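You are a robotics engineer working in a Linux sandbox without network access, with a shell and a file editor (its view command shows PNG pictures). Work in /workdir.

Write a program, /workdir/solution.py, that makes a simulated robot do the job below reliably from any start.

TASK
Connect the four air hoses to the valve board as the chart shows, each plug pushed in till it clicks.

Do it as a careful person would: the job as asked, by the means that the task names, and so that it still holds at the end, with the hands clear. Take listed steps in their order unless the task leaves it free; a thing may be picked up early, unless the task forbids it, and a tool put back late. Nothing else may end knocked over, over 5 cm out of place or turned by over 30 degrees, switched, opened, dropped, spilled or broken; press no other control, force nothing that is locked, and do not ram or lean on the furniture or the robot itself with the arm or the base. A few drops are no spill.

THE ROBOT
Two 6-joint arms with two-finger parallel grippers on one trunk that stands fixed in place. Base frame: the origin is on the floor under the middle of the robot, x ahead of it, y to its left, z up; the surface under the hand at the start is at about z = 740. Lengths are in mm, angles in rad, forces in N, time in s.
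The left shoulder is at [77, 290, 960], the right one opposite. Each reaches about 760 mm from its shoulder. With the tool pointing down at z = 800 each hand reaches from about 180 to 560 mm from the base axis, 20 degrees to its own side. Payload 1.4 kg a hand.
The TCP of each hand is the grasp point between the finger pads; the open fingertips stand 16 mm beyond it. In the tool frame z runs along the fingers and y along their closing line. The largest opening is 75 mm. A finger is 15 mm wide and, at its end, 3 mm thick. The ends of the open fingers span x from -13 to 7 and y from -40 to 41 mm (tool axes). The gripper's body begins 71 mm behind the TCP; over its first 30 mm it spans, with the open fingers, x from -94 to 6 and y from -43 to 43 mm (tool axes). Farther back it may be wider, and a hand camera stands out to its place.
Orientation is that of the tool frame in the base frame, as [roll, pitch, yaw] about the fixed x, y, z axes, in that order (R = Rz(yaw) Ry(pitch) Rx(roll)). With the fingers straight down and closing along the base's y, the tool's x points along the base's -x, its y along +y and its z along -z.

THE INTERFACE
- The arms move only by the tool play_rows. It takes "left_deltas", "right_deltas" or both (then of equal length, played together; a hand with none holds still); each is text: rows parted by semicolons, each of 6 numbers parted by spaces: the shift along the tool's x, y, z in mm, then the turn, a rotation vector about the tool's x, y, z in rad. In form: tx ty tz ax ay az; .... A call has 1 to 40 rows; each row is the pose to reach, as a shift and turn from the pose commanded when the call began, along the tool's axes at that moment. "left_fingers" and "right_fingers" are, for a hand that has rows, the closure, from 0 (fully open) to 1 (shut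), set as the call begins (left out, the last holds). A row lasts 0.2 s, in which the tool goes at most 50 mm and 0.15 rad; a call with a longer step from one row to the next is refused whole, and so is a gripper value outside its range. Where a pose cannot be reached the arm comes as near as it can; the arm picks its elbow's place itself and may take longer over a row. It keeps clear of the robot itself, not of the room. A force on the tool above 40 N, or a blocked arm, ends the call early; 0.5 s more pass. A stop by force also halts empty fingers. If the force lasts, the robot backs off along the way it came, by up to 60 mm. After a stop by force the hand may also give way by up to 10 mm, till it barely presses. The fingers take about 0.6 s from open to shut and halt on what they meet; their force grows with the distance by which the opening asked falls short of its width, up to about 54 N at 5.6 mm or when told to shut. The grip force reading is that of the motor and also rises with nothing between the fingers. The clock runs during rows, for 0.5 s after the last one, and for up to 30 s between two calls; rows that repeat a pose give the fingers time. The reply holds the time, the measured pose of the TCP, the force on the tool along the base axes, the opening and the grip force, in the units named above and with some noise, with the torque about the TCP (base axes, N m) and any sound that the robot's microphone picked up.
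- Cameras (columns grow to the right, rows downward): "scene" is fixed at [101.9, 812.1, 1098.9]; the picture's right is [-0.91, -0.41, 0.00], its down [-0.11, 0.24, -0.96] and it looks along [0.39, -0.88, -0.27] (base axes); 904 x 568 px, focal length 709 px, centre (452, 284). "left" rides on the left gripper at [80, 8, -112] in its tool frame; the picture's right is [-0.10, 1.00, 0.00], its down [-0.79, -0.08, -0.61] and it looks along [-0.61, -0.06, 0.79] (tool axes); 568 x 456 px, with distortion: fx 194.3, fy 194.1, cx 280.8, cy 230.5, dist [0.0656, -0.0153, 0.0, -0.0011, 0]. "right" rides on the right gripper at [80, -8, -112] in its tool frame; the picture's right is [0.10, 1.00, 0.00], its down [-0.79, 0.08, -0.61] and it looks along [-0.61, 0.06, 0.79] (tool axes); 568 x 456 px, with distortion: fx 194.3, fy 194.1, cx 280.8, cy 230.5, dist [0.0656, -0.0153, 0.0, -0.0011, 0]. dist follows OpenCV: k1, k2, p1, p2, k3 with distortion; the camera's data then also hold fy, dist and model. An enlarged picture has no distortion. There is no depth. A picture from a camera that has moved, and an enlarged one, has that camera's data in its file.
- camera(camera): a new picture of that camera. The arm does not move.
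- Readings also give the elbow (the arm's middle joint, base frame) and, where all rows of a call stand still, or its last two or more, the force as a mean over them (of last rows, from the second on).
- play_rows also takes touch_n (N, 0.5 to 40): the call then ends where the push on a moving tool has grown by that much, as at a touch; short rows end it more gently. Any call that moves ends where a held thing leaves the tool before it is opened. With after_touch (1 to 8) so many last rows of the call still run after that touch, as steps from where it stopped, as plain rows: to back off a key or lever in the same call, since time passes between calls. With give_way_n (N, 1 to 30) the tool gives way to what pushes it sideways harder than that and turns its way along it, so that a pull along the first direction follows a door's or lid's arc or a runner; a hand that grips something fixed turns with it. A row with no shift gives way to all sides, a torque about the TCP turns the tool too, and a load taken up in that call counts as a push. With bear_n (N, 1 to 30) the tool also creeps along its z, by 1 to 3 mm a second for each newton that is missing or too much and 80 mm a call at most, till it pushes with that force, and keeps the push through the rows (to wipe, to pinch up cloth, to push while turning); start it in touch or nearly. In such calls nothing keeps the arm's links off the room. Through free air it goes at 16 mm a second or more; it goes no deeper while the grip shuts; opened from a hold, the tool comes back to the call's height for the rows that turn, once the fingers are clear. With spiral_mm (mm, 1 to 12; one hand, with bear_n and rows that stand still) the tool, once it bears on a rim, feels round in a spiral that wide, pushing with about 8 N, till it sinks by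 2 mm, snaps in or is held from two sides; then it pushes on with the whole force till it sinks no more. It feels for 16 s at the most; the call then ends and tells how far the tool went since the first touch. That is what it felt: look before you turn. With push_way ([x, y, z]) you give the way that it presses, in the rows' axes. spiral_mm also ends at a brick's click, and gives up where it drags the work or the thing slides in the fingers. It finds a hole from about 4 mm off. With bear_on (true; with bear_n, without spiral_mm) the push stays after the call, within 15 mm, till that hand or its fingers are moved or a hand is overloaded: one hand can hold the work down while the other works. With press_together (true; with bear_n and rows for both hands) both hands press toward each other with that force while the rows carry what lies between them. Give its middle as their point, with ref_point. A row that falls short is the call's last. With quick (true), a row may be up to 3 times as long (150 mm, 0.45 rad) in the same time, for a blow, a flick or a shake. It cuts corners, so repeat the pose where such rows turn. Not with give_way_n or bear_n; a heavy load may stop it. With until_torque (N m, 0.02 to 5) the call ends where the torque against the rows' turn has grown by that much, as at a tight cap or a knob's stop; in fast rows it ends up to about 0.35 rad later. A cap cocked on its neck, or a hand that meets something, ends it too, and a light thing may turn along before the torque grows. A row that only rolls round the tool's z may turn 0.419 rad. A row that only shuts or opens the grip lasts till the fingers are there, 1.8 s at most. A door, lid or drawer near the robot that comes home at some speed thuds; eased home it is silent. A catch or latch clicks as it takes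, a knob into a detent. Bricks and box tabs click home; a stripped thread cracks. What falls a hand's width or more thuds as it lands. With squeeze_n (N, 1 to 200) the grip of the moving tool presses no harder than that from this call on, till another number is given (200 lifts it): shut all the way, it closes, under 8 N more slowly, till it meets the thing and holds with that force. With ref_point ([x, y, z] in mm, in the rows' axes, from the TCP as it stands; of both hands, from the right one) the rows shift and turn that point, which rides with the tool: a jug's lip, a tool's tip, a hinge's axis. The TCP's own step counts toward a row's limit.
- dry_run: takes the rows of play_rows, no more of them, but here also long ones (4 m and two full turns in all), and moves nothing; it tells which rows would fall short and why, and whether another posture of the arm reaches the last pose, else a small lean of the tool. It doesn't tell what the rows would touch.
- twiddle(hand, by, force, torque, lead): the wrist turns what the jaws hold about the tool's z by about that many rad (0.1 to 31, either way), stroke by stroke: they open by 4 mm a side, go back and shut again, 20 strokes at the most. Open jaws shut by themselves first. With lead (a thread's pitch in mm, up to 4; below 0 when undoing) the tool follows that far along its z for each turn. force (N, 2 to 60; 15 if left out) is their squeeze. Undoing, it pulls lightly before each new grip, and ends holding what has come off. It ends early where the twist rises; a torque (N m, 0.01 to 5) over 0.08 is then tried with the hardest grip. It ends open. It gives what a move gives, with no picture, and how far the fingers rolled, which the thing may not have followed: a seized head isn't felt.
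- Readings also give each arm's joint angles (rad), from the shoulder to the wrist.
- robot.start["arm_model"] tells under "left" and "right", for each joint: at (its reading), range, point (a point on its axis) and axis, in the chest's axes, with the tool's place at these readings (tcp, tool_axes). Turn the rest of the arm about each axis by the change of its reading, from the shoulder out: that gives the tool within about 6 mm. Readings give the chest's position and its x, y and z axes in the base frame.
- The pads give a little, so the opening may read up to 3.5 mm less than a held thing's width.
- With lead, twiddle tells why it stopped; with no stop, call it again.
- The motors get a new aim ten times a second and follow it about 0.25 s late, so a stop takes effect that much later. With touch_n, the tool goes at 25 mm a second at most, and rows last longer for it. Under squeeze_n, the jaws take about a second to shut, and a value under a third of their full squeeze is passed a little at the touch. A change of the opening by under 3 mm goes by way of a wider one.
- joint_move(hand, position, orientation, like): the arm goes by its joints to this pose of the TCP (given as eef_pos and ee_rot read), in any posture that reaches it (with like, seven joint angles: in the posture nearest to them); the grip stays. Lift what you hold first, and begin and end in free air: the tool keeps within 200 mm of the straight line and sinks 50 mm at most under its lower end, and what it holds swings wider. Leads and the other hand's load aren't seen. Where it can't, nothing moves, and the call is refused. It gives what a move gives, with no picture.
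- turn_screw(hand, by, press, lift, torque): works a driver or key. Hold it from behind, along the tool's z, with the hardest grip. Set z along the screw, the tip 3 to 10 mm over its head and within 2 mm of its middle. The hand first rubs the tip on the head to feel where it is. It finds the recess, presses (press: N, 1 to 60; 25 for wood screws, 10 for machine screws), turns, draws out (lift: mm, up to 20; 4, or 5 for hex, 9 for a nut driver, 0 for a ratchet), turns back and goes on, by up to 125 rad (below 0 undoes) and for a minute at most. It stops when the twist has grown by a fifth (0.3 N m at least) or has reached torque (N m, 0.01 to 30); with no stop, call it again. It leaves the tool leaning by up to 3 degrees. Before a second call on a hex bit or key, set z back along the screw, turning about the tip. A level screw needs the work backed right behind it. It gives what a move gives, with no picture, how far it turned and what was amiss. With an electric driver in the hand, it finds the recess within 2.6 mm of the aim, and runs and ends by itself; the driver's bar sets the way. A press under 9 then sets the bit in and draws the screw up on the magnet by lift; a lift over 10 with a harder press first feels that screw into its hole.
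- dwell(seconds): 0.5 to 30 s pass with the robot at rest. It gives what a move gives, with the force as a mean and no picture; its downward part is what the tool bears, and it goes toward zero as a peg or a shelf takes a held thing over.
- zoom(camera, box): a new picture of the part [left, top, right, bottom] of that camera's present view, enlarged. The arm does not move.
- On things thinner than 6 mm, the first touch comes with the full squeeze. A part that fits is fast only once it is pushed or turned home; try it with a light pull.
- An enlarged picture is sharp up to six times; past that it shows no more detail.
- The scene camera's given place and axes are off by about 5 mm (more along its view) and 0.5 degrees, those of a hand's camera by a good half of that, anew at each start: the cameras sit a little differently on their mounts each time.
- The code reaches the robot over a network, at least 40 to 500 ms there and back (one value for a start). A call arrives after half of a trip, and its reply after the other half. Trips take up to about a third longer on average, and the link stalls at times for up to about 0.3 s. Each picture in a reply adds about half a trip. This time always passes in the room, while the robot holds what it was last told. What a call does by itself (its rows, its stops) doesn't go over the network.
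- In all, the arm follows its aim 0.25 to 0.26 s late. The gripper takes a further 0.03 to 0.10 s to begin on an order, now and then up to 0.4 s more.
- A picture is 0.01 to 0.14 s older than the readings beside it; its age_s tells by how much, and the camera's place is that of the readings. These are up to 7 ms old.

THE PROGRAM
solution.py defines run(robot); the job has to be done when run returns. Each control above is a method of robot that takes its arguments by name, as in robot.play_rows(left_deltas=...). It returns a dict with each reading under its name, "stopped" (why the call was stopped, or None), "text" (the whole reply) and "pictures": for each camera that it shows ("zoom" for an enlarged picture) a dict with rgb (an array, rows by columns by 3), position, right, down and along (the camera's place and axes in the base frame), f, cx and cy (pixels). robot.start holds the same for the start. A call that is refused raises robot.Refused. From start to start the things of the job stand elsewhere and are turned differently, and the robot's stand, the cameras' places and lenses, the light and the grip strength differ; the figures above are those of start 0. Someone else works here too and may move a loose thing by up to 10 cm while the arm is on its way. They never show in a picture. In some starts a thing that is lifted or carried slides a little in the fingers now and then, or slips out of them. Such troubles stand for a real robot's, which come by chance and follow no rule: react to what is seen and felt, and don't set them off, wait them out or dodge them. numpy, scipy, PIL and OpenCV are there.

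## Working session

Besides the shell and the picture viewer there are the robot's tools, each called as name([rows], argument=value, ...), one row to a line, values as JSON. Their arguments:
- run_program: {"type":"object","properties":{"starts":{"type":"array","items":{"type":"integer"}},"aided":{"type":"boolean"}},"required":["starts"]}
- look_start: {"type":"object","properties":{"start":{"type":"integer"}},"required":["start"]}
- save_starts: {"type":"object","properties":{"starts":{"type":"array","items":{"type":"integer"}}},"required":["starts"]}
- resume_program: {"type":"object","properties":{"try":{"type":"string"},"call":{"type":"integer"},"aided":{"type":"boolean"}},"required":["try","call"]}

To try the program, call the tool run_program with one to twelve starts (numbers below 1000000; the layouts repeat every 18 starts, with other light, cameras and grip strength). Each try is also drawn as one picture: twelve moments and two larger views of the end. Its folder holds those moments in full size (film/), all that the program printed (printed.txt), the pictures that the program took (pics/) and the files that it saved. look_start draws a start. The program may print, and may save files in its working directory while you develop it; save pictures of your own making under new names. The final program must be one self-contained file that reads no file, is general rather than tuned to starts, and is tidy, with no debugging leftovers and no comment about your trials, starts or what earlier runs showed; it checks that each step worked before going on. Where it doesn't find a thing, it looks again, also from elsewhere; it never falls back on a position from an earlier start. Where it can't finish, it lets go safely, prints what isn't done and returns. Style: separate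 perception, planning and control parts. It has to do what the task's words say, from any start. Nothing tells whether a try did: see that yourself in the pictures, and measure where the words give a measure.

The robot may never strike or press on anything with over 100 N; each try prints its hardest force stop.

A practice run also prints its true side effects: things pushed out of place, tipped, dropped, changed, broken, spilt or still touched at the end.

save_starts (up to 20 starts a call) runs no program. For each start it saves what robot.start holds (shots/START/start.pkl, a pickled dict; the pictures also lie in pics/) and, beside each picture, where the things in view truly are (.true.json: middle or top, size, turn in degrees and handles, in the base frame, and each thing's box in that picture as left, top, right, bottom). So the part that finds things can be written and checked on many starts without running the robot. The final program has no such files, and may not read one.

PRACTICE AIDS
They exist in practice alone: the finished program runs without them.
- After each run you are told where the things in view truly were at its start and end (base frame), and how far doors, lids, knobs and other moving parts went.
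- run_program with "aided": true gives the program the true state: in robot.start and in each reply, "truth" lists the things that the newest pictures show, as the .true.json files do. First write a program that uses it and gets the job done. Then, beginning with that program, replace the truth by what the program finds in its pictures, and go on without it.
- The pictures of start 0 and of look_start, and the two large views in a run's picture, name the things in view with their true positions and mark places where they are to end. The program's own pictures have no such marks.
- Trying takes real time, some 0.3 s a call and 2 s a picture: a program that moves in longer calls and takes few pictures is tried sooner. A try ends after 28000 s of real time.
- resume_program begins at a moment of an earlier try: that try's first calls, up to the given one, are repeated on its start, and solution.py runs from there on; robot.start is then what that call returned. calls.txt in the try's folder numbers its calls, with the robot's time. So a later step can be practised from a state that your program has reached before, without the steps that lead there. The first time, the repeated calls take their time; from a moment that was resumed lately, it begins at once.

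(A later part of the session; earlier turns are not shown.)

```bash
cd /workdir/dev; cat a_head.py b_view.py c_board.py
```

```text
"""Connect the four air hoses to the valve board as its chart shows.

Everything is worked out in the board's frame: the origin lies on the table under the middle of the row of
ports, x points into the board, y to the left and z up.  Lengths are in mm, angles in rad, forces in N.
"""
import itertools
from dataclasses import dataclass, field

import cv2
import numpy as np
from scipy import ndimage
from scipy.optimize import least_squares
from scipy.spatial.transform import Rotation

# ======================================================================================================
# The parts and the hand
# ======================================================================================================
HANDS = ("left", "right")
COLOURS = ("red", "yellow", "green", "blue")
TABLE_Z = 740.0

PORT_NAMES = ("C1", "C2", "1A", "1B", "2A", "2B", "L1", "L2")
PORT_Y = np.array([196.0, 144.0, 75.0, 25.0, -25.0, -75.0, -144.0, -196.0])
PORT_Z = 45.0
RING_RADII = (5.0, 9.9)
PLATE_FRONT, PLATE_TOP, PLATE_HALF = -4.0, 8.0, 216.0
BLOCK_TOP = 84.0
BLOCK_SPANS = ((-212.0, -180.0), (-160.0, -128.0), (-98.0, 98.0), (128.0, 160.0), (180.0, 212.0))

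# The lettering over the ports: pen strokes of each sign, and for each port the two signs' left ends,
# their base line over the port and their size.
STROKES = {
    "1": ([(1.1, 10), (5, 12.2), (5, 1)], [(1, 1), (8.3, 1)]),
    "2": ([(1.4, 9.9), (2.5, 11.5), (4.9, 12.1), (7.1, 11.5), (8.1, 9.6), (7, 7.4), (2.5, 3.4), (1.2, 1), (8.4, 1)],),
    "A": ([(1.4, 1), (6.4, 12), (11.5, 1)], [(3.2, 4.1), (9.6, 4.1)]),
    "B": ([(8, 6.8), (10.6, 5.2), (10.7, 2.5), (8.2, 1), (1.3, 1), (1.3, 12), (7.8, 12), (10, 11), (10.1, 9), (8, 6.9),
           (1.3, 6.8)],),
    "C": ([(11.2, 9.9), (9.4, 11.6), (6.6, 12.1), (3.6, 11.3), (1.8, 9), (1.3, 6.5), (1.8, 4), (3.6, 1.7), (6.6, 0.9),
           (9.4, 1.4), (11.3, 3.4)],),
    "L": ([(1.4, 12), (1.4, 1), (9.2, 1)],),
}
LETTERING = ((-13.0, 1.3, 20.1, 1.0), (-12.5, 1.6, 20.1, 1.0), (-11.8, -1.3, 20.0, 1.0), (-11.6, -0.6, 20.0, 1.0),
             (-11.8, -1.1, 19.9, 1.0), (-11.8, -0.3, 19.8, 1.0), (-11.1, 1.4, 19.3, 1.07), (-11.1, 0.6, 19.3, 1.07))
LABEL_RISE = 26.5

# A plug along its own x, from the middle of its coloured body.
BODY_HALF, NUT_END, PIN_END, COLLAR_END = 11.0, 19.0, 32.0, -19.0
HEX_FLAT, HEX_CORNER, PIN_RADIUS = 7.5, 8.66, 3.0


# ======================================================================================================
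# Geometry
# ======================================================================================================
def turn(vector):
    return cv2.Rodrigues(np.asarray(vector, float))[0]


def turn_of(matrix):
    return Rotation.from_matrix(matrix).as_rotvec()


def unit(vector):
    return vector / np.linalg.norm(vector)


def wrap(angle):
    return (angle + np.pi) % (2 * np.pi) - np.pi


@dataclass
class Pose:
    """A rigid frame: its origin p and its axes, the columns of R."""
    p: np.ndarray
    R: np.ndarray

    def __matmul__(self, other):
        return Pose(self.p + self.R @ other.p, self.R @ other.R)

    def __call__(self, points):
        return np.asarray(points, float) @ self.R.T + self.p

    def inverse(self):
        return Pose(-self.R.T @ self.p, self.R.T)

    def moved(self, shift):
        return Pose(self.p + shift, self.R)

    def changed(self, step):
        """Shifted by step[:3] and turned about its origin by step[3:], both along the outer axes."""
        return Pose(self.p + step[:3], turn(step[3:]) @ self.R)

    def step_to(self, other):
        return np.r_[other.p - self.p, turn_of(other.R @ self.R.T)]

    @property
    def heading(self):
        return np.arctan2(self.R[1, 0], self.R[0, 0])


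def flat_pose(x, y, z, heading):
    return Pose(np.array([x, y, z], float), turn([0, 0, heading]))


def tool_pose(point, heading, lean):
    """Fingers down with the camera behind them, their tips swung forward, towards `heading`, by `lean`."""
    return Pose(np.array(point, float), turn([0, 0, heading]) @ turn([0, np.pi - lean, 0]))


# ======================================================================================================
# Perception: pictures
# ======================================================================================================
@dataclass
class View:
    """A picture without distortion and the pose of its camera (x right, y down, z ahead)."""
    rgb: np.ndarray
    camera: Pose
    f: float
    centre: np.ndarray

    def seen_from(self, camera):
        return View(self.rgb, camera, self.f, self.centre)

    def pixels(self, points):
        local = (np.asarray(points, float) - self.camera.p) @ self.camera.R
        depth = np.where(local[..., 2:] > 1.0, local[..., 2:], 1e-3)
        return local[..., :2] / depth * self.f + self.centre

    def rays(self, pixels):
        flat = (np.asarray(pixels, float) - self.centre) / self.f
        return np.concatenate([flat, np.ones_like(flat[..., :1])], -1) @ self.camera.R.T

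    def on_plane(self, pixels, axis, level):
        rays = self.rays(pixels)
        return self.camera.p + rays * ((level - self.camera.p[axis]) / rays[..., axis:axis + 1])

    def shows(self, pixels, margin=1.0):
        size = np.array(self.rgb.shape[1::-1]) - 1
        return ((pixels >= margin) & (pixels <= size - margin)).all(-1)


def sample(image, pixels, outside=0.0):
    pixels = np.clip(pixels, -1e4, 1e4).astype(np.float32)
    return cv2.remap(image, pixels[..., 0], pixels[..., 1], cv2.INTER_LINEAR, borderValue=(outside,) * 4)


def goldness(rgb):
    rgb = rgb.astype(np.float32)
    return (0.5 * (rgb[..., 0] + rgb[..., 1]) - rgb[..., 2]) / (rgb.sum(-1) + 30)


def brightness(rgb):
    return np.log(rgb.astype(np.float32).mean(-1) + 20)


def peak_offset(before, at, after):
    """Where, between three samples, the parabola through them has its top."""
    bend = np.minimum(before - 2 * at + after, -1e-9)
    return np.clip(0.5 * (before - after) / bend, -1, 1)


def fit(residuals, start, prior_mean, prior_weight, steps, scale=1.5, rounds=8):
    """Robust Gauss-Newton with a Gaussian prior; `residuals` are in standard deviations.

    Returns the solution, its information matrix and its residuals.
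    """
    x = np.array(start, float)
    for _ in range(rounds):
        r = residuals(x)
        jacobian = np.stack([(residuals(x + step) - r) / step.sum() for step in np.diag(steps)], 1)
        weighted = jacobian.T / (1 + (r / scale) ** 2)
        information = weighted @ jacobian + prior_weight
        change = -np.linalg.solve(information, weighted @ r + prior_weight @ (x - prior_mean))
        x += change
        if np.all(np.abs(change) < steps):
            break
    return x, information, residuals(x)


def prior(*sigmas):
    return np.diag(1 / np.square(np.hstack(sigmas)))


POSE_STEPS = np.array([1e-2, 1e-2, 1e-2, 1e-4, 1e-4, 1e-4])


# ======================================================================================================
# Perception: the camera's pose from the board
# ======================================================================================================
@dataclass
class Mark:
    """A flat pattern on the board's face."""
    port: int
    ring: bool
    point: np.ndarray
    pattern: np.ndarray


MARK_SCALE = 2.5


def draw_mark(width, height, paint):
    fine = 8
    canvas = np.zeros((int(height * MARK_SCALE) * fine, int(width * MARK_SCALE) * fine), np.uint8)
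    scale = MARK_SCALE * fine

    def place(points):
        return np.rint(np.array(points) * [scale, -scale] + (np.array(canvas.shape[::-1]) - 1) / 2).astype(np.int32)

    paint(canvas, place, scale)
    small = cv2.resize(canvas, None, fx=1 / fine, fy=1 / fine, interpolation=cv2.INTER_AREA)
    return cv2.GaussianBlur(small.astype(np.float32) / 255, (0, 0), 0.9)


def board_marks():
    def ring(canvas, place, scale):
        across, up = np.meshgrid(*(np.arange(n) - (n - 1) / 2 for n in canvas.shape[::-1]))
        radius = np.hypot(across, up) / scale
        canvas[(radius > RING_RADII[0]) & (radius < RING_RADII[1])] = 255

    def label(port):
        def paint(canvas, place, scale):
            *lefts, base, size = LETTERING[port]
            canvas[:] = 255
            for sign, left in zip(PORT_NAMES[port], lefts):
                lines = [place(np.array(line) * size + [left, base - LABEL_RISE]) for line in STROKES[sign]]
                cv2.polylines(canvas, lines, False, 0, int(2.4 * size * scale))
        return paint

    marks = []
    for port, y in enumerate(PORT_Y):
        marks.append(Mark(port, True, np.array([0, y, PORT_Z]), draw_mark(25, 25, ring)))
        marks.append(Mark(port, False, np.array([0, y, PORT_Z + LABEL_RISE]), draw_mark(28, 17, label(port))))
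    return marks


MARKS = board_marks()


def face_grid(point, shape, margin):
    """Points of the board's face around `point`, as a picture of `shape` with `margin` more pixels all round."""
    down, across = (np.arange(-margin, n + margin) - (n - 1) / 2 for n in shape)
    y, z = np.meshgrid(point[1] - across / MARK_SCALE, point[2] - down / MARK_SCALE)
    return np.stack([np.full_like(y, point[0]), y, z], -1)


def mark_scores(view, layers, mark, reach):
    """How well the mark matches when shifted over the face by up to `reach`; None if it is out of the picture."""
    margin = int(reach * MARK_SCALE)
    pixels = view.pixels(face_grid(mark.point, mark.pattern.shape, margin))
    shown = view.shows(pixels)
    if not (shown[margin:-margin, margin:-margin].all() if reach < 6 else shown.mean() > 0.3):
        return None
    layer = layers[mark.ring]
    patch = sample(layer, pixels, float(layer.mean()))
    patch += np.resize(np.float32([0.004, -0.004, 0.0]), patch.shape)
    return cv2.matchTemplate(patch, mark.pattern, cv2.TM_CCOEFF_NORMED)


def best_shift(scores):
    """The best score and its shift on the face, as a vector of the board's frame."""
    row, column = np.unravel_index(scores[1:-1, 1:-1].argmax(), np.array(scores.shape) - 2)
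    around = scores[row:row + 3, column:column + 3]
    middle = (scores.shape[0] - 3) / 2
    shift = np.array([0, middle - column - peak_offset(*around[1]), middle - row - peak_offset(*around[:, 1])])
    return (around[1, 1] if around[1, 1] >= around.max() else 0.0), shift / MARK_SCALE


def match_marks(view, layers, marks, reach, least):
    found = []
    for mark in marks:
        scores = mark_scores(view, layers, mark, reach)
        if scores is not None:
            score, shift = best_shift(scores)
            if score > least:
                found.append((mark, view.pixels(mark.point + shift)))
    return found


def match_edges(view, light, reach):
    """Points of the dark plate's foot and of the blocks' feet, with the pixels where these edges are seen."""
    along = np.arange(-206.0, 207.0, 8.0)
    on_block = [y for y in along if any(low + 5 < y < high - 5 for low, high in BLOCK_SPANS)]
    points = np.array([(PLATE_FRONT, y, 0.0) for y in along] + [(0.0, y, PLATE_TOP) for y in on_block])
    sign = np.r_[-np.ones(len(along)), np.ones(len(on_block))]
    rise = np.arange(-reach - 1, reach + 1.01, 0.25)
    pixels = view.pixels(points[:, None] + rise[:, None] * [0, 0, 1])
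    profile = ndimage.gaussian_filter1d(np.exp(sample(light, pixels)), 1.5, axis=1)
    slope = (profile[:, 2:] - profile[:, :-2]) * sign[:, None]
    rows, top = np.arange(len(points)), slope[:, 1:-1].argmax(1) + 1
    bright, dark = (profile[rows, np.clip(top + 1 + side * 6 * sign.astype(int), 0, len(rise) - 1)] for side in (1, -1))
    good = view.shows(pixels).all(1) & (bright > 1.5 * dark) & (top > 2) & (top < len(rise) - 5)
    seen = rise[top + 1] + 0.25 * peak_offset(slope[rows, top - 1], slope[rows, top], slope[rows, top + 1])
    return points[good], view.pixels(points + seen[:, None] * [0, 0, 1])[good]


def solve_camera(view, guess, spread, found, edges=None):
    """The camera pose that explains the matches best, held loosely to `guess`."""
    points, pixels = np.array([mark.point for mark, _ in found]), np.array([pixel for _, pixel in found])
    noise = 0.15 + 0.1 * view.f / np.linalg.norm(points - view.camera.p, axis=1, keepdims=True)

    def residuals(step):
        trial = view.seen_from(guess.changed(step))
        errors = ((trial.pixels(points) - pixels) / noise).ravel()
        if edges is None or not len(edges[0]):
            return errors
        rays = trial.rays(edges[1])
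        height = trial.camera.p[2] + rays[:, 2] * (edges[0][:, 0] - trial.camera.p[0]) / rays[:, 0]
        return np.r_[errors, (height - edges[0][:, 2]) / 0.6]

    weight = prior([spread[0]] * 3, [spread[1]] * 3)
    step = fit(residuals, guess.step_to(view.camera), np.zeros(6), weight, POSE_STEPS, 12.0, 4)[0]
    step, information, errors = fit(residuals, step, np.zeros(6), weight, POSE_STEPS)
    agree = np.abs(errors[:2 * len(found)]).reshape(-1, 2).max(1) < 4
    return view.seen_from(guess.changed(step)), information - weight, [f for f, ok in zip(found, agree) if ok]


@dataclass
class Fix:
    """A view whose camera was placed by the board's marks."""
    view: View
    information: np.ndarray
    marks: list


def track_board(view, spread=(8.0, 0.04), plugged=(), reach=24.0):
    """Correct a view's camera pose, which is good to about `spread`, by the board; None if too little shows."""
    layers = {True: goldness(view.rgb), False: brightness(view.rgb)}
    marks = [mark for mark in MARKS if not (mark.ring and mark.port in plugged)]
    guess = view.camera
    maps = [scores for scores in (mark_scores(view, layers, mark, reach) for mark in marks) if scores is not None]
    if len(maps) < 3:
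        return None
    votes = sum(cv2.blur(cv2.dilate(np.clip(scores - 0.45, 0, 1), np.ones((9, 9))), (7, 7)) for scores in maps)
    view = view.seen_from(guess.moved(-best_shift(votes)[1]))
    for window, least, with_edges in ((5.5, 0.68, False), (4.0, 0.68, True), (2.0, 0.75, True)):
        found = match_marks(view, layers, marks, window, least)
        if len(found) < 3:
            return None
        edges = match_edges(view, layers[False], window) if with_edges else None
        view, information, found = solve_camera(view, guess, spread, found, edges)
    ports = {mark.port for mark, _ in found}
    if len(found) < 3 or len(ports) < 2 or sum(not mark.ring for mark, _ in found) < 2:
        return None
    return Fix(view, information, found)


def ring_pixels(rgb):
    """The middles of all golden rings in a picture."""
    gold = cv2.GaussianBlur(goldness(rgb), (0, 0), 0.7)
    middles = []
    for level in np.arange(0.06, 0.26, 0.02):
        outlines, tree = cv2.findContours((gold > level).astype(np.uint8), cv2.RETR_CCOMP, cv2.CHAIN_APPROX_NONE)
        for outline, (_, _, child, parent) in zip(outlines, [] if tree is None else tree[0]):
            if parent >= 0 or child < 0 or len(outline) < 24:
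                continue
            middle, (short, long), _ = cv2.fitEllipse(outline)
            oval = abs(cv2.contourArea(outline) / (np.pi * short * long / 4 + 1e-9) - 1) < 0.06 and short > 0.4 * long
            if oval and all(np.hypot(*np.subtract(middle, other)) > 6 for other in middles):
                middles.append(middle)
    return np.array(middles).reshape(-1, 2)


def find_board(view):
    """Place a camera by the board from nothing but its height over the table and its rough tilt."""
    pixels = ring_pixels(view.rgb)
    pixels = pixels[view.rays(pixels)[:, 2] < -0.05]
    spots = view.on_plane(pixels, 2, PORT_Z) @ [1, 1j, 0]
    guesses = []
    for (i, j), (a, b) in itertools.product(itertools.permutations(range(len(spots)), 2),
                                            itertools.combinations(range(len(PORT_Y)), 2)):
        scale = (spots[i] - spots[j]) / (1j * (PORT_Y[a] - PORT_Y[b]))
        if b - a < 3 or not 0.65 < abs(scale) < 1.6 or abs(np.angle(scale)) > 1.0:
            continue
        origin = spots[i] - scale * 1j * PORT_Y[a]
        gaps = np.abs((origin + scale * 1j * PORT_Y)[:, None] - spots) / abs(scale)
        hits = gaps.min(1) < 10
        if hits.sum() >= 4:
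            guesses.append((gaps.min(1)[hits].mean() / 10 - hits.sum(), origin, scale, hits, gaps.argmin(1)))
    for _, origin, scale, hits, nearest in sorted(guesses, key=lambda guess: guess[0])[:6]:
        camera = flat_pose(origin.real, origin.imag, 0, np.angle(scale)).inverse() @ view.camera
        found = [(MARKS[2 * port], pixels[nearest[port]]) for port in np.flatnonzero(hits)]
        rough = solve_camera(view.seen_from(camera), camera, (40.0, 0.05), found)[0]
        fix = track_board(rough, (20.0, 0.08), reach=8.0)
        if fix is not None and len(fix.marks) >= 9:
            return fix
    return None
```

```bash
cd /workdir/dev; cat d_plug.py base.py ctl0.py
```

```text
# ======================================================================================================
# Perception: plugs and hoses
# ======================================================================================================
def table_tint(view):
    """The table's colour in this picture, scaled to a mean of one."""
    x, y = np.meshgrid(np.arange(-190.0, -30.0, 4.0), np.arange(-220.0, 220.0, 4.0))
    pixels = view.pixels(np.stack([x, y, np.zeros_like(x)], -1))
    colours = sample(view.rgb, pixels)[view.shows(pixels)].astype(float)
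    tint = np.median(colours[colours.sum(1) >= np.median(colours.sum(1))], axis=0)
    return tint / tint.mean()


class Colours:
    """How strongly each pixel shows each hose colour, with the table taken as grey."""

    def __init__(self, rgb, tint):
        balanced = cv2.GaussianBlur(rgb.astype(np.float32), (0, 0), 0.7) / tint.astype(np.float32)
        r, g, b = np.moveaxis(balanced, -1, 0)
        self.light = balanced.mean(-1)
        self.strength = {"red": r - np.maximum(g, b), "green": g - np.maximum(r, b), "blue": b - r,
                         "yellow": np.minimum(r, g) - b}
        top = balanced.max(-1) + 12
        self.mask = {"red": self.strength["red"] > 0.38 * top,
                     "green": (self.strength["green"] > 0.14 * top) & (g - r > 0.3 * top),
                     "blue": (self.strength["blue"] > 0.38 * top) & (b > 1.1 * g),
                     "yellow": (self.strength["yellow"] > 0.33 * top) & (r > 0.95 * g)}


HEXAGON = HEX_CORNER * np.array([[0, np.cos(a), np.sin(a)] for a in np.radians(np.arange(0, 360, 60))])
FACE_NORMALS = (HEXAGON + np.roll(HEXAGON, -1, 0)) / (2 * HEX_FLAT)


def body_edges(eye):
    """Points on the edges of a plug's coloured body that show from `eye` (both in the plug's frame).

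    Returns the points, the edges' directions, a point of a face inside each, and whether it is an outline.
    """
    back, front = HEXAGON - [BODY_HALF, 0, 0], HEXAGON + [BODY_HALF, 0, 0]
    side_shows, back_shows = FACE_NORMALS @ eye > HEX_FLAT + 0.03 * np.linalg.norm(eye), eye[0] < -BODY_HALF - 5
    edges = []
    for i in range(6):
        j, face = (i + 1) % 6, FACE_NORMALS[i] * HEX_FLAT
        if side_shows[i]:
            edges.append((front[i], front[j], face, True))
        if side_shows[i] or back_shows:
            edges.append((back[i], back[j], face if side_shows[i] else [-BODY_HALF, 0, 0], side_shows[i] != back_shows))
        if side_shows[i] or side_shows[j]:
            edges.append((back[j], front[j], FACE_NORMALS[i if side_shows[i] else j] * HEX_FLAT,
                          side_shows[i] != side_shows[j]))
    rows = [(a + (b - a) * t, unit(b - a), inside, outline) for a, b, inside, outline in edges
            for t in np.linspace(0.16, 0.84, 8 if abs(b - a)[0] > 1 else 5)]
    return tuple(np.array(column) for column in zip(*rows))


def match_body(view, colours, colour, plug, reach, creases):
    """Where the picture shows the edges of a plug that lies within `reach` of the pose `plug`."""
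    points, ways, insides, outline = body_edges(plug.inverse()(view.camera.p))
    pixels = view.pixels(plug(points))
    along = view.pixels(plug(points + ways)) - pixels
    normals = along[:, ::-1] * [1, -1] / np.linalg.norm(along, axis=1, keepdims=True)
    normals *= np.sign(((pixels - view.pixels(plug(insides))) * normals).sum(1, keepdims=True))
    scale = view.f / np.linalg.norm(plug.p - view.camera.p)
    side = int(np.clip(np.rint(0.9 * scale), 3, 6)) * 2
    offsets = 0.5 * np.arange(-side - int(2 * reach * scale) - 2, side + int(2 * reach * scale) + 3)
    lines = pixels[:, None] + offsets[:, None] * normals[:, None]
    rows, inner = np.arange(len(points)), slice(side, -side)
    strength, light, mask = (ndimage.gaussian_filter1d(sample(layer, lines), 1.2, axis=1) for layer in
                             (colours.strength[colour], np.log(colours.light + 10), colours.mask[colour] * np.float32(1)))
    before, after = mask[:, :-2 * side], mask[:, 2 * side:]
    slope = np.where(outline[:, None], -np.gradient(strength, axis=1), np.abs(np.gradient(light, axis=1)))[:, inner]
    border = (before > 0.6) & (strength[:, 2 * side:] < 0.6 * strength[:, :-2 * side])
    fits = np.where(outline[:, None], border, creases & (before > 0.6) & (after > 0.6) & (slope > 0.008))
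    top = np.where(fits, slope, 0)[:, 1:-1].argmax(1) + 1
    good = (fits[rows, top] & (slope[rows, top] >= np.maximum(slope[rows, top - 1], slope[rows, top + 1]))
            & view.shows(pixels, 4))
    offset = offsets[inner][top] + 0.5 * peak_offset(slope[rows, top - 1], slope[rows, top], slope[rows, top + 1])
    seen = pixels + offset[:, None] * normals
    return points[good], seen[good], normals[good], outline[good], outline.sum()


def fit_plug(view, colours, colour, guess, spread, start=None, reaches=(3.0, 2.0, 1.2, 0.8)):
    """Fit the coloured body to the picture; `spread` holds the guess's sigmas along and about its own axes.

    Returns the plug's pose and the share of its outline that the picture bears out.
    """
    def posed(step):
        return guess @ Pose(step[:3], turn([0, *step[4:]]) @ turn([step[3], 0, 0]))

    step = np.zeros(6) if start is None else start
    noise = 0.3 + 0.1 * view.f / np.linalg.norm(guess.p - view.camera.p)
    share = 0.0
    for reach in reaches:
        points, seen, normals, outline, count = match_body(view, colours, colour, posed(step), reach, reach < 1.5)
        if outline.sum() < 10:
            return guess, 0.0
        step, _, errors = fit(lambda s: ((view.pixels(posed(s)(points)) - seen) * normals).sum(1) / noise, step,
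                              np.zeros(6), 3 * prior(spread), POSE_STEPS, max(1.5, 2.5 * reach), 5)
        share = (np.abs(errors[outline]) < 2).sum() / count
    return posed(step), share


def plug_likeness(view, mask, plugs):
    """How well the coloured pixels fit each of the poses: body and collar coloured, nut and flanks not."""
    body = np.array([(x, y, 0) for x in (-7, 0, 7) for y in (-5, 0, 5)])
    collar = np.array([(-15, 0, 0), (-18, 0, 0), (-22, 0, 0), (-26, 0, 0)])
    nut = np.array([(19, -4, 0), (19, 4, 0), (24, 0, 0), (29, 0, 0)])
    flanks = np.array([(x, side * y, 0) for x, y in ((-21, 7), (-25, 7), (-4, 14), (5, 14)) for side in (-1, 1)])
    points = np.concatenate([body, collar, nut, flanks])
    weights = np.concatenate([np.full(len(part), weight / len(part)) for part, weight in
                              ((body, 0.5), (collar, 0.5), (nut, -0.5), (flanks, -0.6))])
    pixels = view.pixels(np.array([plug(points) for plug in plugs]))
    return sample(mask.astype(np.float32), pixels) @ weights


@dataclass
class Plug:
    colour: str
    pose: Pose
    quality: float


def table_grid(low, high, step, z):
    x, y = np.meshgrid(np.arange(low[0], high[0], step), np.arange(low[1], high[1], step), indexing="ij")
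    return np.stack([x, y, np.full_like(x, z)], -1)


LYING_SPREAD = (6.0, 6.0, 1.0, 0.15, 0.08, 0.4)


def lying_plugs(view, colours, colour, low, high, spread=LYING_SPREAD):
    """The plugs of a colour that lie on the table between the corners `low` and `high`, the surest first."""
    grid = table_grid(low, high, 1.0, HEX_FLAT)
    mask = colours.mask[colour]
    depth = cv2.distanceTransform(sample(mask.astype(np.uint8), view.pixels(grid)), cv2.DIST_L2, 5)
    blobs, count = ndimage.label(depth > 5.0)
    plugs = []
    for blob in range(1, count + 1):
        spots = grid[blobs == blob]
        if len(spots) > 900:
            continue
        tries = [flat_pose(*(spots.mean(0) + [dx, dy, 0]), heading) for dx in (-3, 0, 3) for dy in (-3, 0, 3)
                 for heading in np.radians(np.arange(0, 360, 7.5))]
        likeness = plug_likeness(view, mask, tries)
        if likeness.max() < 0.55:
            continue
        pose, share = fit_plug(view, colours, colour, tries[likeness.argmax()], spread)
        likeness = plug_likeness(view, mask, [pose])[0]
        if share > 0.4 and likeness > 0.55:
            plugs.append(Plug(colour, pose, share * likeness))
    return sorted(plugs, key=lambda plug: -plug.quality)


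import pickle, time, os
import numpy as np, cv2
from scipy.spatial.transform import Rotation as Rot

def rotv(v): return Rot.from_rotvec(np.asarray(v, float)).as_matrix()
def logR(R): return Rot.from_matrix(R).as_rotvec()
def rpy(a): return Rot.from_euler('xyz', a).as_matrix()
DOWN = np.array([[-1., 0, 0], [0, 1, 0], [0, 0, -1]])
def toolR(heading, lean, side=0.0):
    return rotv([0, 0, heading]) @ rotv([side, 0, 0]) @ rotv([0, -lean, 0]) @ DOWN
J = [0, 1, 3, 4, 5, 6]
class Kin:
    def __init__(s, start, hand):
        m = start['arm_model'][hand]
        C = np.array(start['chest axes']).T; c = np.array(start['chest position'])
        s.q0 = np.array(m['at'])[J]; s.lim = np.array(m['range'])[J]
        s.pt = np.array(m['point'])[J] @ C.T + c
        s.ax = np.array(m['axis'])[J] @ C.T
        s.ax /= np.linalg.norm(s.ax, axis=1)[:, None]
        s.p0 = C @ np.array(m['tcp']) + c
        s.R0 = Rot.from_matrix(C @ np.array(m['tool_axes']).T).as_matrix()
    def fk(s, q, jac=False):
        R = np.eye(3); t = np.zeros(3); A = []; P = []
        for i in range(6):
            A.append(R @ s.ax[i]); P.append(R @ s.pt[i] + t)
            Ri = cv2.Rodrigues(s.ax[i] * (q[i] - s.q0[i]))[0]
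            t = t + R @ (s.pt[i] - Ri @ s.pt[i]); R = R @ Ri
        p = R @ s.p0 + t; Rt = R @ s.R0
        if not jac: return p, Rt
        A = np.array(A); P = np.array(P)
        return p, Rt, np.vstack([np.cross(A, p - P).T, A.T]), P
    def ik(s, p, R, q=None, margin=0.0, n=60):
        q = (s.q0 if q is None else q).copy()
        W = np.array([1, 1, 1, 200, 200, 200.])
        for _ in range(n):
            pp, RR, Jc, _P = s.fk(q, True)
            e = np.r_[p - pp, cv2.Rodrigues(R @ RR.T)[0].ravel()] * W
            if np.abs(e).max() < 0.05: break
            Jw = Jc * W[:, None]
            dq = np.linalg.solve(Jw.T @ Jw + 100 * np.eye(6), Jw.T @ e)
            dq *= min(1, 0.4 / np.abs(dq).max())
            q = np.clip(q + dq, s.lim[:, 0] + margin, s.lim[:, 1] - margin)
        return q, np.linalg.norm(e)
class Bot:
    def __init__(s, robot):
        s.r = robot; s.last = robot.start; s.log = []; s.n = 0
        s.cmd = {h: s.pose(h) for h in ('left', 'right')}
    def pose(s, h):
        return np.array(s.last[h + '_eef_pos']), rpy(s.last[h + '_ee_rot'])
    def keep(s, tag, r):
        s.n += 1
        if 'left_eef_pos' in r: s.last = r
        s.log.append((tag, r)); return r
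    def rows(s, h, p, R, step=30., astep=0.12, hold=0):
        p0, R0 = s.cmd[h]
        d = R0.T @ (p - p0); a = logR(R0.T @ R)
        n = max(1, int(np.ceil(max(np.linalg.norm(d) / step, np.linalg.norm(a) / astep))))
        rows = [np.r_[d, a] * (i + 1) / n for i in range(n)] + [np.r_[d, a]] * hold
        return '; '.join(' '.join('%.4f' % v for v in r) for r in rows)
    def go(s, h, p, R, fingers=None, step=30., hold=0, **kw):
        p = np.array(p, float)
        a = {h + '_deltas': s.rows(h, p, R, step, hold=hold)}
        if fingers is not None: a[h + '_fingers'] = fingers
        r = s.keep(('go', h, p, R), s.r.play_rows(**a, **kw)); s.cmd[h] = (p, R)
        pm, Rm = s.pose(h)
        print(s.n, h, 'cmd', p.round(1), 'err', (pm - p).round(1), np.degrees(logR(Rm @ R.T)).round(2), 'F', r[h + '_contact_force'], 'gap', r[h + '_finger_gap'], r['stopped'], 't', r['clock'], list(r.get('pictures', {})))
        return r
    def cam(s, c, tag=''): return s.keep(('cam', c, tag), s.r.camera(camera=c))
    def zoom(s, c, box, tag=''): return s.keep(('zoom', c, tag, box), s.r.zoom(camera=c, box=[int(v) for v in box]))
    def save(s): pickle.dump(s.log, open('log.pkl', 'wb'))
    def zoom_at(s, c, P, k, tag=''):
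        """zoom k times on the point P (base frame)"""
        m = s.r.start['pictures'][c]
        if c == 'scene': pos, A = m['position'], np.array([m['right'], m['down'], m['along']])
        else:
            p0, R0 = np.array(s.r.start[c + '_eef_pos']), rpy(s.r.start[c + '_ee_rot'])
            p, R = s.pose(c); D = R @ R0.T
            pos = p + D @ (m['position'] - p0); A = np.array([m['right'], m['down'], m['along']]) @ D.T
        v = A @ (np.array(P) - pos); H, W = m['rgb'].shape[:2]
        u = m['f'] * v[:2] / v[2] + [m['cx'], m['cy']]
        w, h = W / k / 2, H / k / 2
        u = np.clip(u, [w, h], [W - w, H - h])
        return s.zoom(c, [u[0] - w, u[1] - h, u[0] + w, u[1] + h], tag)
    def q(s, h):
        k = s.kin[h]; p, R = s.pose(h)
        return k.ik(p, R, np.array(s.last[h + '_joint angles'])[J])[0]
    def play(s, h, qs, tag='', **kw):
        p0, R0 = s.cmd[h]; rows = []
        for q in qs:
            p, R = s.kin[h].fk(q); rows.append(np.r_[R0.T @ (p - p0), logR(R0.T @ R)])
        r = s.r.play_rows(**{h + '_deltas': '; '.join(' '.join('%.5f' % v for v in r) for r in rows)}, **kw)
        s.cmd[h] = (p, R); s.keep(('play', h, qs[-1].copy(), tag), r)
        print(tag, r['clock'], ((qs[-1] - s.q(h)) * 1000).round(1), (s.pose(h)[0] - p).round(1), r[h + '_contact_force'], r[h + '_ft_torque'], r['stopped'] or '')
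        return r
```

```bash
cd /workdir/dev; cat t_cal.py t_ba.py t_plug.py dbg.py e3.py mont.py t_board.py
```

```text
import pickle,sys,time
for f in ('a_head','b_view','c_board'): exec(open(f+'.py').read())
from base import Kin,J,rpy
np.set_printoptions(precision=2,suppress=True,linewidth=200)
D=pickle.load(open('../tmp/cal.pkl','rb'))
for (run,h),obs in D.items():
    st=pickle.load(open(f'../runs/{run}/log.pkl','rb'))[0][1]; k=Kin(st,h)
    O=[]
    for o in obs:
        l=o['last']; tp=Pose(np.array(l[h+'_eef_pos']),rpy(l[h+'_ee_rot']))
        q,_=k.ik(tp.p,tp.R,np.array(l[h+'_joint angles'])[J])
        cam=Pose(*o['read']).moved([0,0,740]); mount=tp.inverse()@cam
        p,R,Jc,P=k.fk(q,True); A=Jc[3:].T
        # gravity torques: lumped masses
        ms=[(1,0.5*(P[1]+P[2]),1.4),(2,0.5*(P[2]+P[3]),1.0),(3,P[4],0.45),(4,P[5],0.4),(5,p+R@[-35,0,-95],0.7)]
        tau=np.array([sum(A[i]@np.cross(c-P[i],[0,0,-9.81*m]) for j,c,m in ms if j>=i)/1000 for i in range(6)])
        w,V=np.linalg.eigh(o['info']); C=np.linalg.inv(o['info']+1e-6*np.eye(6))
        O.append((q,mount,Pose(*o['true']),np.linalg.cholesky(np.linalg.inv(C+np.diag([.3**2]*3+[.001**2]*3))).T,tau))
    if run=='004_start10' and h=='left':
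        for o in O: print(o[0],o[4])
    for name,use in (('offsets',(0,0)),('+sag',(1,0)),('+lash',(0,1)),('both',(1,1))):
        def model(x,o):
            q,mount,true,W,tau=o
            p,R=k.fk(q+x[:6]+use[0]*x[16:22]*tau+use[1]*x[22:28]*np.tanh(tau/0.1))
            return flat_pose(*x[12:16]).inverse()@Pose(p,R)@mount@Pose(x[6:9],turn(x[9:12]))
        x0=np.zeros(28); x0[12:15]=475,0,740
        sg=np.array([.04]*6+[3]*3+[.006]*3+[50,50,.5,.1]+[.01]*6+[.01]*6)
        def res(x): return np.r_[np.concatenate([o[3]@o[2].step_to(model(x,o)) for o in O]),(x-x0)/sg]
        s=least_squares(res,x0,x_scale=sg); x=s.x
        E=np.array([o[2].step_to(model(x,o)) for o in O])
        print(run,h,name,'cost %.0f'%s.cost,'rms',E[:,:3].std(0),np.degrees(E[:,3:].std(0)))
        if name in('offsets','both'): print('    off',np.degrees(x[:6]),'cam',x[6:9],np.degrees(x[9:12]),'board',x[12:15],np.degrees(x[15]).round(2),'sag',np.degrees(x[16:22]),'lash',np.degrees(x[22:]))
import pickle,sys,time
for f in ('a_head','b_view','c_board'): exec(open(f+'.py').read())
from base import Kin,J,rpy
from scipy.sparse import lil_matrix
np.set_printoptions(precision=2,suppress=True,linewidth=200)
def mkview(p):
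    R=Rotation.from_matrix(np.array([p['right'],p['down'],p['along']]).T).as_matrix()
    return View(p['rgb'],Pose(np.array(p['position'])-[0,0,740],R),p['f'],np.array([p['cx'],p['cy']]))
G=[]
for run in sys.argv[1:]:
  L=pickle.load(open(f'../runs/{run}/log.pkl','rb')); B={}; st=L[0][1]; g={}
  for t,r in L[1:]:
    if t[0]=='go': l=r
    if t[0]=='zoom' and t[1]!='scene':
        h=t[1]; v=mkview(r['pictures']['zoom']); fx=find_board(v)
        if fx is None and t[1] in B: fx=track_board(v.seen_from(B[t[1]].inverse()@v.camera),(15,.08))
        if fx is None: continue
        B.setdefault(h,v.camera@fx.view.camera.inverse())
        k=Kin(st,h); tp=Pose(np.array(l[h+'_eef_pos']),rpy(l[h+'_ee_rot']))
        q,_=k.ik(tp.p,tp.R,np.array(l[h+'_joint angles'])[J])
        mount=tp.inverse()@v.camera.moved([0,0,740])
        p,R,Jc,P=k.fk(q,True); A=Jc[3:].T
        ms=[(1,0.5*(P[1]+P[2]),1.4),(2,0.5*(P[2]+P[3]),1.0),(3,P[4],0.45),(4,P[5],0.4),(5,p+R@[-35,0,-95],0.7)]
        tau=np.array([sum(A[i]@np.cross(c-P[i],[0,0,-9.81*m]) for j,c,m in ms if j>=i)/1000 for i in range(6)])
        e=match_edges(fx.view,brightness(v.rgb),2.0)
        g.setdefault(h,[]).append(dict(k=k,q=q,mount=mount,tau=tau,v=v,ids=np.array([2*m.port+(not m.ring) for m,_ in fx.marks]),px=np.array([u for _,u in fx.marks]),e=e))
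  G+=list(g.values())
NV=sum(len(g) for g in G)
sg=np.array([.04]*6+[3]*3+[.006]*3+[50,50,1,.1]+[.005]*6+[.005]*6+[3]*3); x0=np.zeros(31); x0[12:15]=475,0,740
# shared: label dy(8), dz(8), label x, plate x, plate z, block foot z
ss=np.array([1.]*16+[1.,3,1,2]); sv=np.array([.3]*3+[.002]*3)
P0=np.array([m.point for m in MARKS])
def res(X,detail=False):
    s=X[:20]; P=P0.copy(); P[1::2,1]+=s[:8]; P[1::2,2]+=s[8:16]; P[1::2,0]+=s[16]
    out=[s/ss]; i=20+31*len(G)
    for gi,g in enumerate(G):
        x=X[20+31*gi:51+31*gi]+x0; out.append((x-x0)/sg)
        for o in g:
            dv=X[i:i+6]; i+=6
            p,R=o['k'].fk(o['q']+x[:6]+x[16:22]*o['tau']+x[22:28]*np.tanh(o['tau']/0.1))
            cam=(flat_pose(*x[12:16]).inverse()@Pose(np.zeros(3),turn(x[28:31]*0.002))@Pose(p,R)@o['mount']@Pose(x[6:9],turn(x[9:12]))).changed(dv)
            v=o['v'].seen_from(cam)
            r1=((v.pixels(P[o['ids']])-o['px'])/0.2).ravel()
            ep,eu=o['e']; pl=ep[:,0]<0; rays=v.rays(eu)
            hh=cam.p[2]+rays[:,2]*(ep[:,0]+pl*s[17]-cam.p[0])/rays[:,0]
            r2=(hh-ep[:,2]-np.where(pl,s[18],s[19]))/0.5
            out+= [dv/sv,r1,r2]
            if detail: print(dv[:3],np.degrees(dv[3:]),r1.std().round(2),r2.std().round(2))
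    return np.concatenate(out)
X=np.zeros(20+31*len(G)+6*NV)
S=lil_matrix((len(res(X)),len(X))); S[:,:20]=1; row=20; i=20+31*len(G)
for gi,g in enumerate(G):
    S[row:row+31,20+31*gi:51+31*gi]=1; row+=31
    for o in g:
        n=6+2*len(o['ids'])+len(o['e'][0]); S[row:row+n,20+31*gi:51+31*gi]=1; S[row:row+n,i:i+6]=1; i+=6; row+=n
sc=np.r_[ss,np.tile(sg,len(G)),np.tile(sv,NV)]
from scipy.optimize._numdiff import approx_derivative
for it in range(10):
    r=res(X); Jm=approx_derivative(lambda u:res(u*sc),X/sc,method='2-point',abs_step=1e-4,sparsity=S).toarray()
    w=1/(1+(r/3)**2) if it>3 else np.ones(len(r))
    X-=sc*np.linalg.solve((Jm.T*w)@Jm,(Jm.T*w)@r)
print('cost',(r**2).sum(),len(r))
res(X,True)
print('dy',X[:8],'dz',X[8:16],'labelx,platex,platez,footz',X[16:20])
for gi in range(len(G)):
    x=X[20+31*gi:51+31*gi]+x0
    print('off',np.degrees(x[:6]),'cam',x[6:9],np.degrees(x[9:12]),'board',x[12:15],np.degrees(x[15]).round(2),'\n   sag',np.degrees(x[16:22]),'lash',np.degrees(x[22:28]),x[28:])
import pickle,sys,time
for f in ('a_head','b_view','c_board','d_plug','dbg'): exec(open(f+'.py').read())
from mont import mont
np.set_printoptions(precision=1,suppress=True,linewidth=200)
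ims=[]
for run in sys.argv[1:]:
  L=pickle.load(open(f'../runs/{run}/log.pkl','rb'))
  T=[t for t in L[0][1]['truth'] if 'plug' in t['name']] if isinstance(L[0][1]['truth'],list) else None
  for t,r in L[1:]:
    if t[0]=='zoom' and t[1]!='scene':
        v=mkview(r['pictures']['zoom']); fx=find_board(v)
        if fx is None: continue
        v=fx.view; t0=time.time(); C=Colours(v.rgb,table_tint(v)); im=v.rgb.copy(); s=''
        for c in COLOURS:
            for pl in lying_plugs(v,C,c,(-280,-420),(40,420)):
                draw_plug(im,v,pl.pose)
                cen=pl.pose([10.5,0,0])+[475,0,740]
                e=min((cen-np.array(x['centre']) for x in T if x['name'].startswith(c)),key=np.linalg.norm)
                s+=f' {c[0]} {e} {np.degrees(pl.pose.heading):.0f} q{pl.quality:.2f};'
        print(s,round(time.time()-t0,2)); ims.append(im[::-1,::-1])
mont('../tmp/m.png',ims[:6],3)
def mkview(p):
    R=Rotation.from_matrix(np.array([p['right'],p['down'],p['along']]).T).as_matrix()
    return View(p['rgb'],Pose(np.array(p['position'])-[0,0,740],R),p['f'],np.array([p['cx'],p['cy']]))
def draw_plug(im,view,pose,k=1,col=(255,0,255)):
    def line(a,b):
        u=view.pixels(pose(np.array([a,b])))
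        if np.abs(u).max()<5000: cv2.line(im,tuple((((u[0]+.5)*k-.5)*16).astype(int)),tuple((((u[1]+.5)*k-.5)*16).astype(int)),col,1,cv2.LINE_AA,4)
    for i in range(6):
        for x in (-11,11): line(HEXAGON[i]+[x,0,0],HEXAGON[(i+1)%6]+[x,0,0])
        line(HEXAGON[i]-[11,0,0],HEXAGON[i]+[11,0,0])
        line(HEXAGON[i]*.3+[32,0,0],HEXAGON[(i+1)%6]*.3+[32,0,0])
    line([11,0,0],[32,0,0])
def run(robot):
    np.set_printoptions(suppress=True, linewidth=200)
    b = Bot(robot); d = np.radians; h = 'left'
    b.kin = {x: Kin(robot.start, x) for x in ('left', 'right')}; k = b.kin[h]
    b.keep('start', robot.start)
    b.go('right', [300, -330, 1000], toolR(0, 0))
    p, R = np.array([400., 50, 850]), toolR(0, d(35))
    r = b.keep(('jm',), robot.joint_move(hand=h, position=list(p), orientation=list(Rot.from_matrix(R).as_euler('xyz'))))
    print(r['text']); b.cmd[h] = (p, R)
    q0 = k.ik(p, R, b.q(h))[0]; print(((q0 - b.q(h)) * 1000).round(1))
    b.play(h, [q0], 'hold'); b.play(h, [q0], 'hold'); b.play(h, [q0] * 5, 'hold5'); b.play(h, [q0] * 5, 'fingers', left_fingers=1)
    q = q0.copy(); st = np.array([3, 4, 4, 7, 7, 7]) * 1e-3 * [1, 1, 1, -1, 1, 1]
    for sg, n in ((1, 7), (-1, 14), (1, 12)):
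        for i in range(n):
            q = q + sg * st; b.play(h, [q], 'step')
        b.play(h, [q] * 5, 'hold5')
    rng = np.random.default_rng(0); band = np.array([10, 18, 18, 25, 25, 25]) * 1e-3 * [1, 1, -1, 1, 1, 1]
    for per, n in ((1, 12), (2, 6), (2, 10)):
        for t in range(4):
            q = q0 + rng.normal(0, 0.015, 6)
            b.play(h, [q + band * (-1) ** i * (1.6 - 1.0 * i / n) for i in range(n) for _ in range(per)] + [q], 'dither%d_%d' % (per, n))
    p = np.array([440., 50, 790]); b.go(h, p, R)
    for i in range(26):
        p[0] += 4 if i < 20 else -10
        r = b.play(h, [k.ik(p, R, b.q(h))[0]], 'push %d' % p[0])
        if r['stopped']: break
    b.go(h, [400, 50, 850], R)
    print('.' * 2500)
    b.save()
import sys, numpy as np
from PIL import Image
def mont(out, items, cols=2, h=None):
    ims=[]
    for it in items:
        if isinstance(it,str):
            rot=it.endswith('@'); im=Image.open(it.rstrip('@')).convert('RGB')
            if rot: im=im.rotate(180)
        else: im=Image.fromarray(np.ascontiguousarray(it))
        if h: im=im.resize((int(im.width*h/im.height),h),Image.LANCZOS)
        ims.append(im)
    rows=[ims[i:i+cols] for i in range(0,len(ims),cols)]
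    W=max(sum(i.width for i in r) for r in rows); H=sum(max(i.height for i in r) for r in rows)
    o=Image.new('RGB',(W,H)); y=0
    for r in rows:
        x=0
        for i in r: o.paste(i,(x,y)); x+=i.width
        y+=max(i.height for i in r)
    o.save(out)
if __name__=='__main__':
    mont('/workdir/tmp/m.png',sys.argv[3:],int(sys.argv[1]),int(sys.argv[2]) or None)
import pickle,sys,time
for f in ('a_head','b_view','c_board'): exec(open(f+'.py').read())
from base import Kin,J,rpy
np.set_printoptions(precision=2,suppress=True,linewidth=200)
def mkview(p):
    R=Rotation.from_matrix(np.array([p['right'],p['down'],p['along']]).T).as_matrix()
    return View(p['rgb'],Pose(np.array(p['position'])-[0,0,740],R),p['f'],np.array([p['cx'],p['cy']]))
out={}
res={}
for run in sys.argv[1:]:
  L=pickle.load(open(f'../runs/{run}/log.pkl','rb')); B={}
  for t,r in L[1:]:
    if t[0]=='go': last=r
    if t[0]=='zoom' and t[1]!='scene':
        v=mkview(r['pictures']['zoom']); t0=time.time()
        fx=find_board(v); how='find'
        if fx is None and t[1] in B:
            fx=track_board(v.seen_from(B[t[1]].inverse()@v.camera),(15,.08)); how='track'
        if fx is None: print(t[1],'none'); continue
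        b=v.camera@fx.view.camera.inverse(); B.setdefault(t[1],b)
        C=np.linalg.inv(fx.information+1e-6*np.eye(6)); sd=np.sqrt(np.diag(C))
        print(t[1],how,len(fx.marks),b.p,np.degrees(turn_of(b.R)),'sd',sd[:3],np.degrees(sd[3:]),round(time.time()-t0,2))
        out.setdefault((run,t[1]),[]).append(dict(read=v.camera,true=fx.view.camera,info=fx.information,last=last))
        for m,px in fx.marks: res.setdefault((m.port,m.ring),[]).append((fx.view.on_plane(px,0,0)-m.point)[1:])
        for pts,px in [match_edges(fx.view,brightness(v.rgb),2.0)]:
            for P,u in zip(pts,px): res.setdefault(('e',P[0]),[]).append(np.array([0,fx.view.on_plane(u,0,P[0])[2]-P[2]]))
for k in res: print(k,len(res[k]),np.median(res[k],0),np.std(res[k],0))
pickle.dump({k:[{a:((b.p,b.R) if isinstance(b,Pose) else b) for a,b in d.items()} for d in v] for k,v in out.items()},open('../tmp/cal.pkl','wb'))
```

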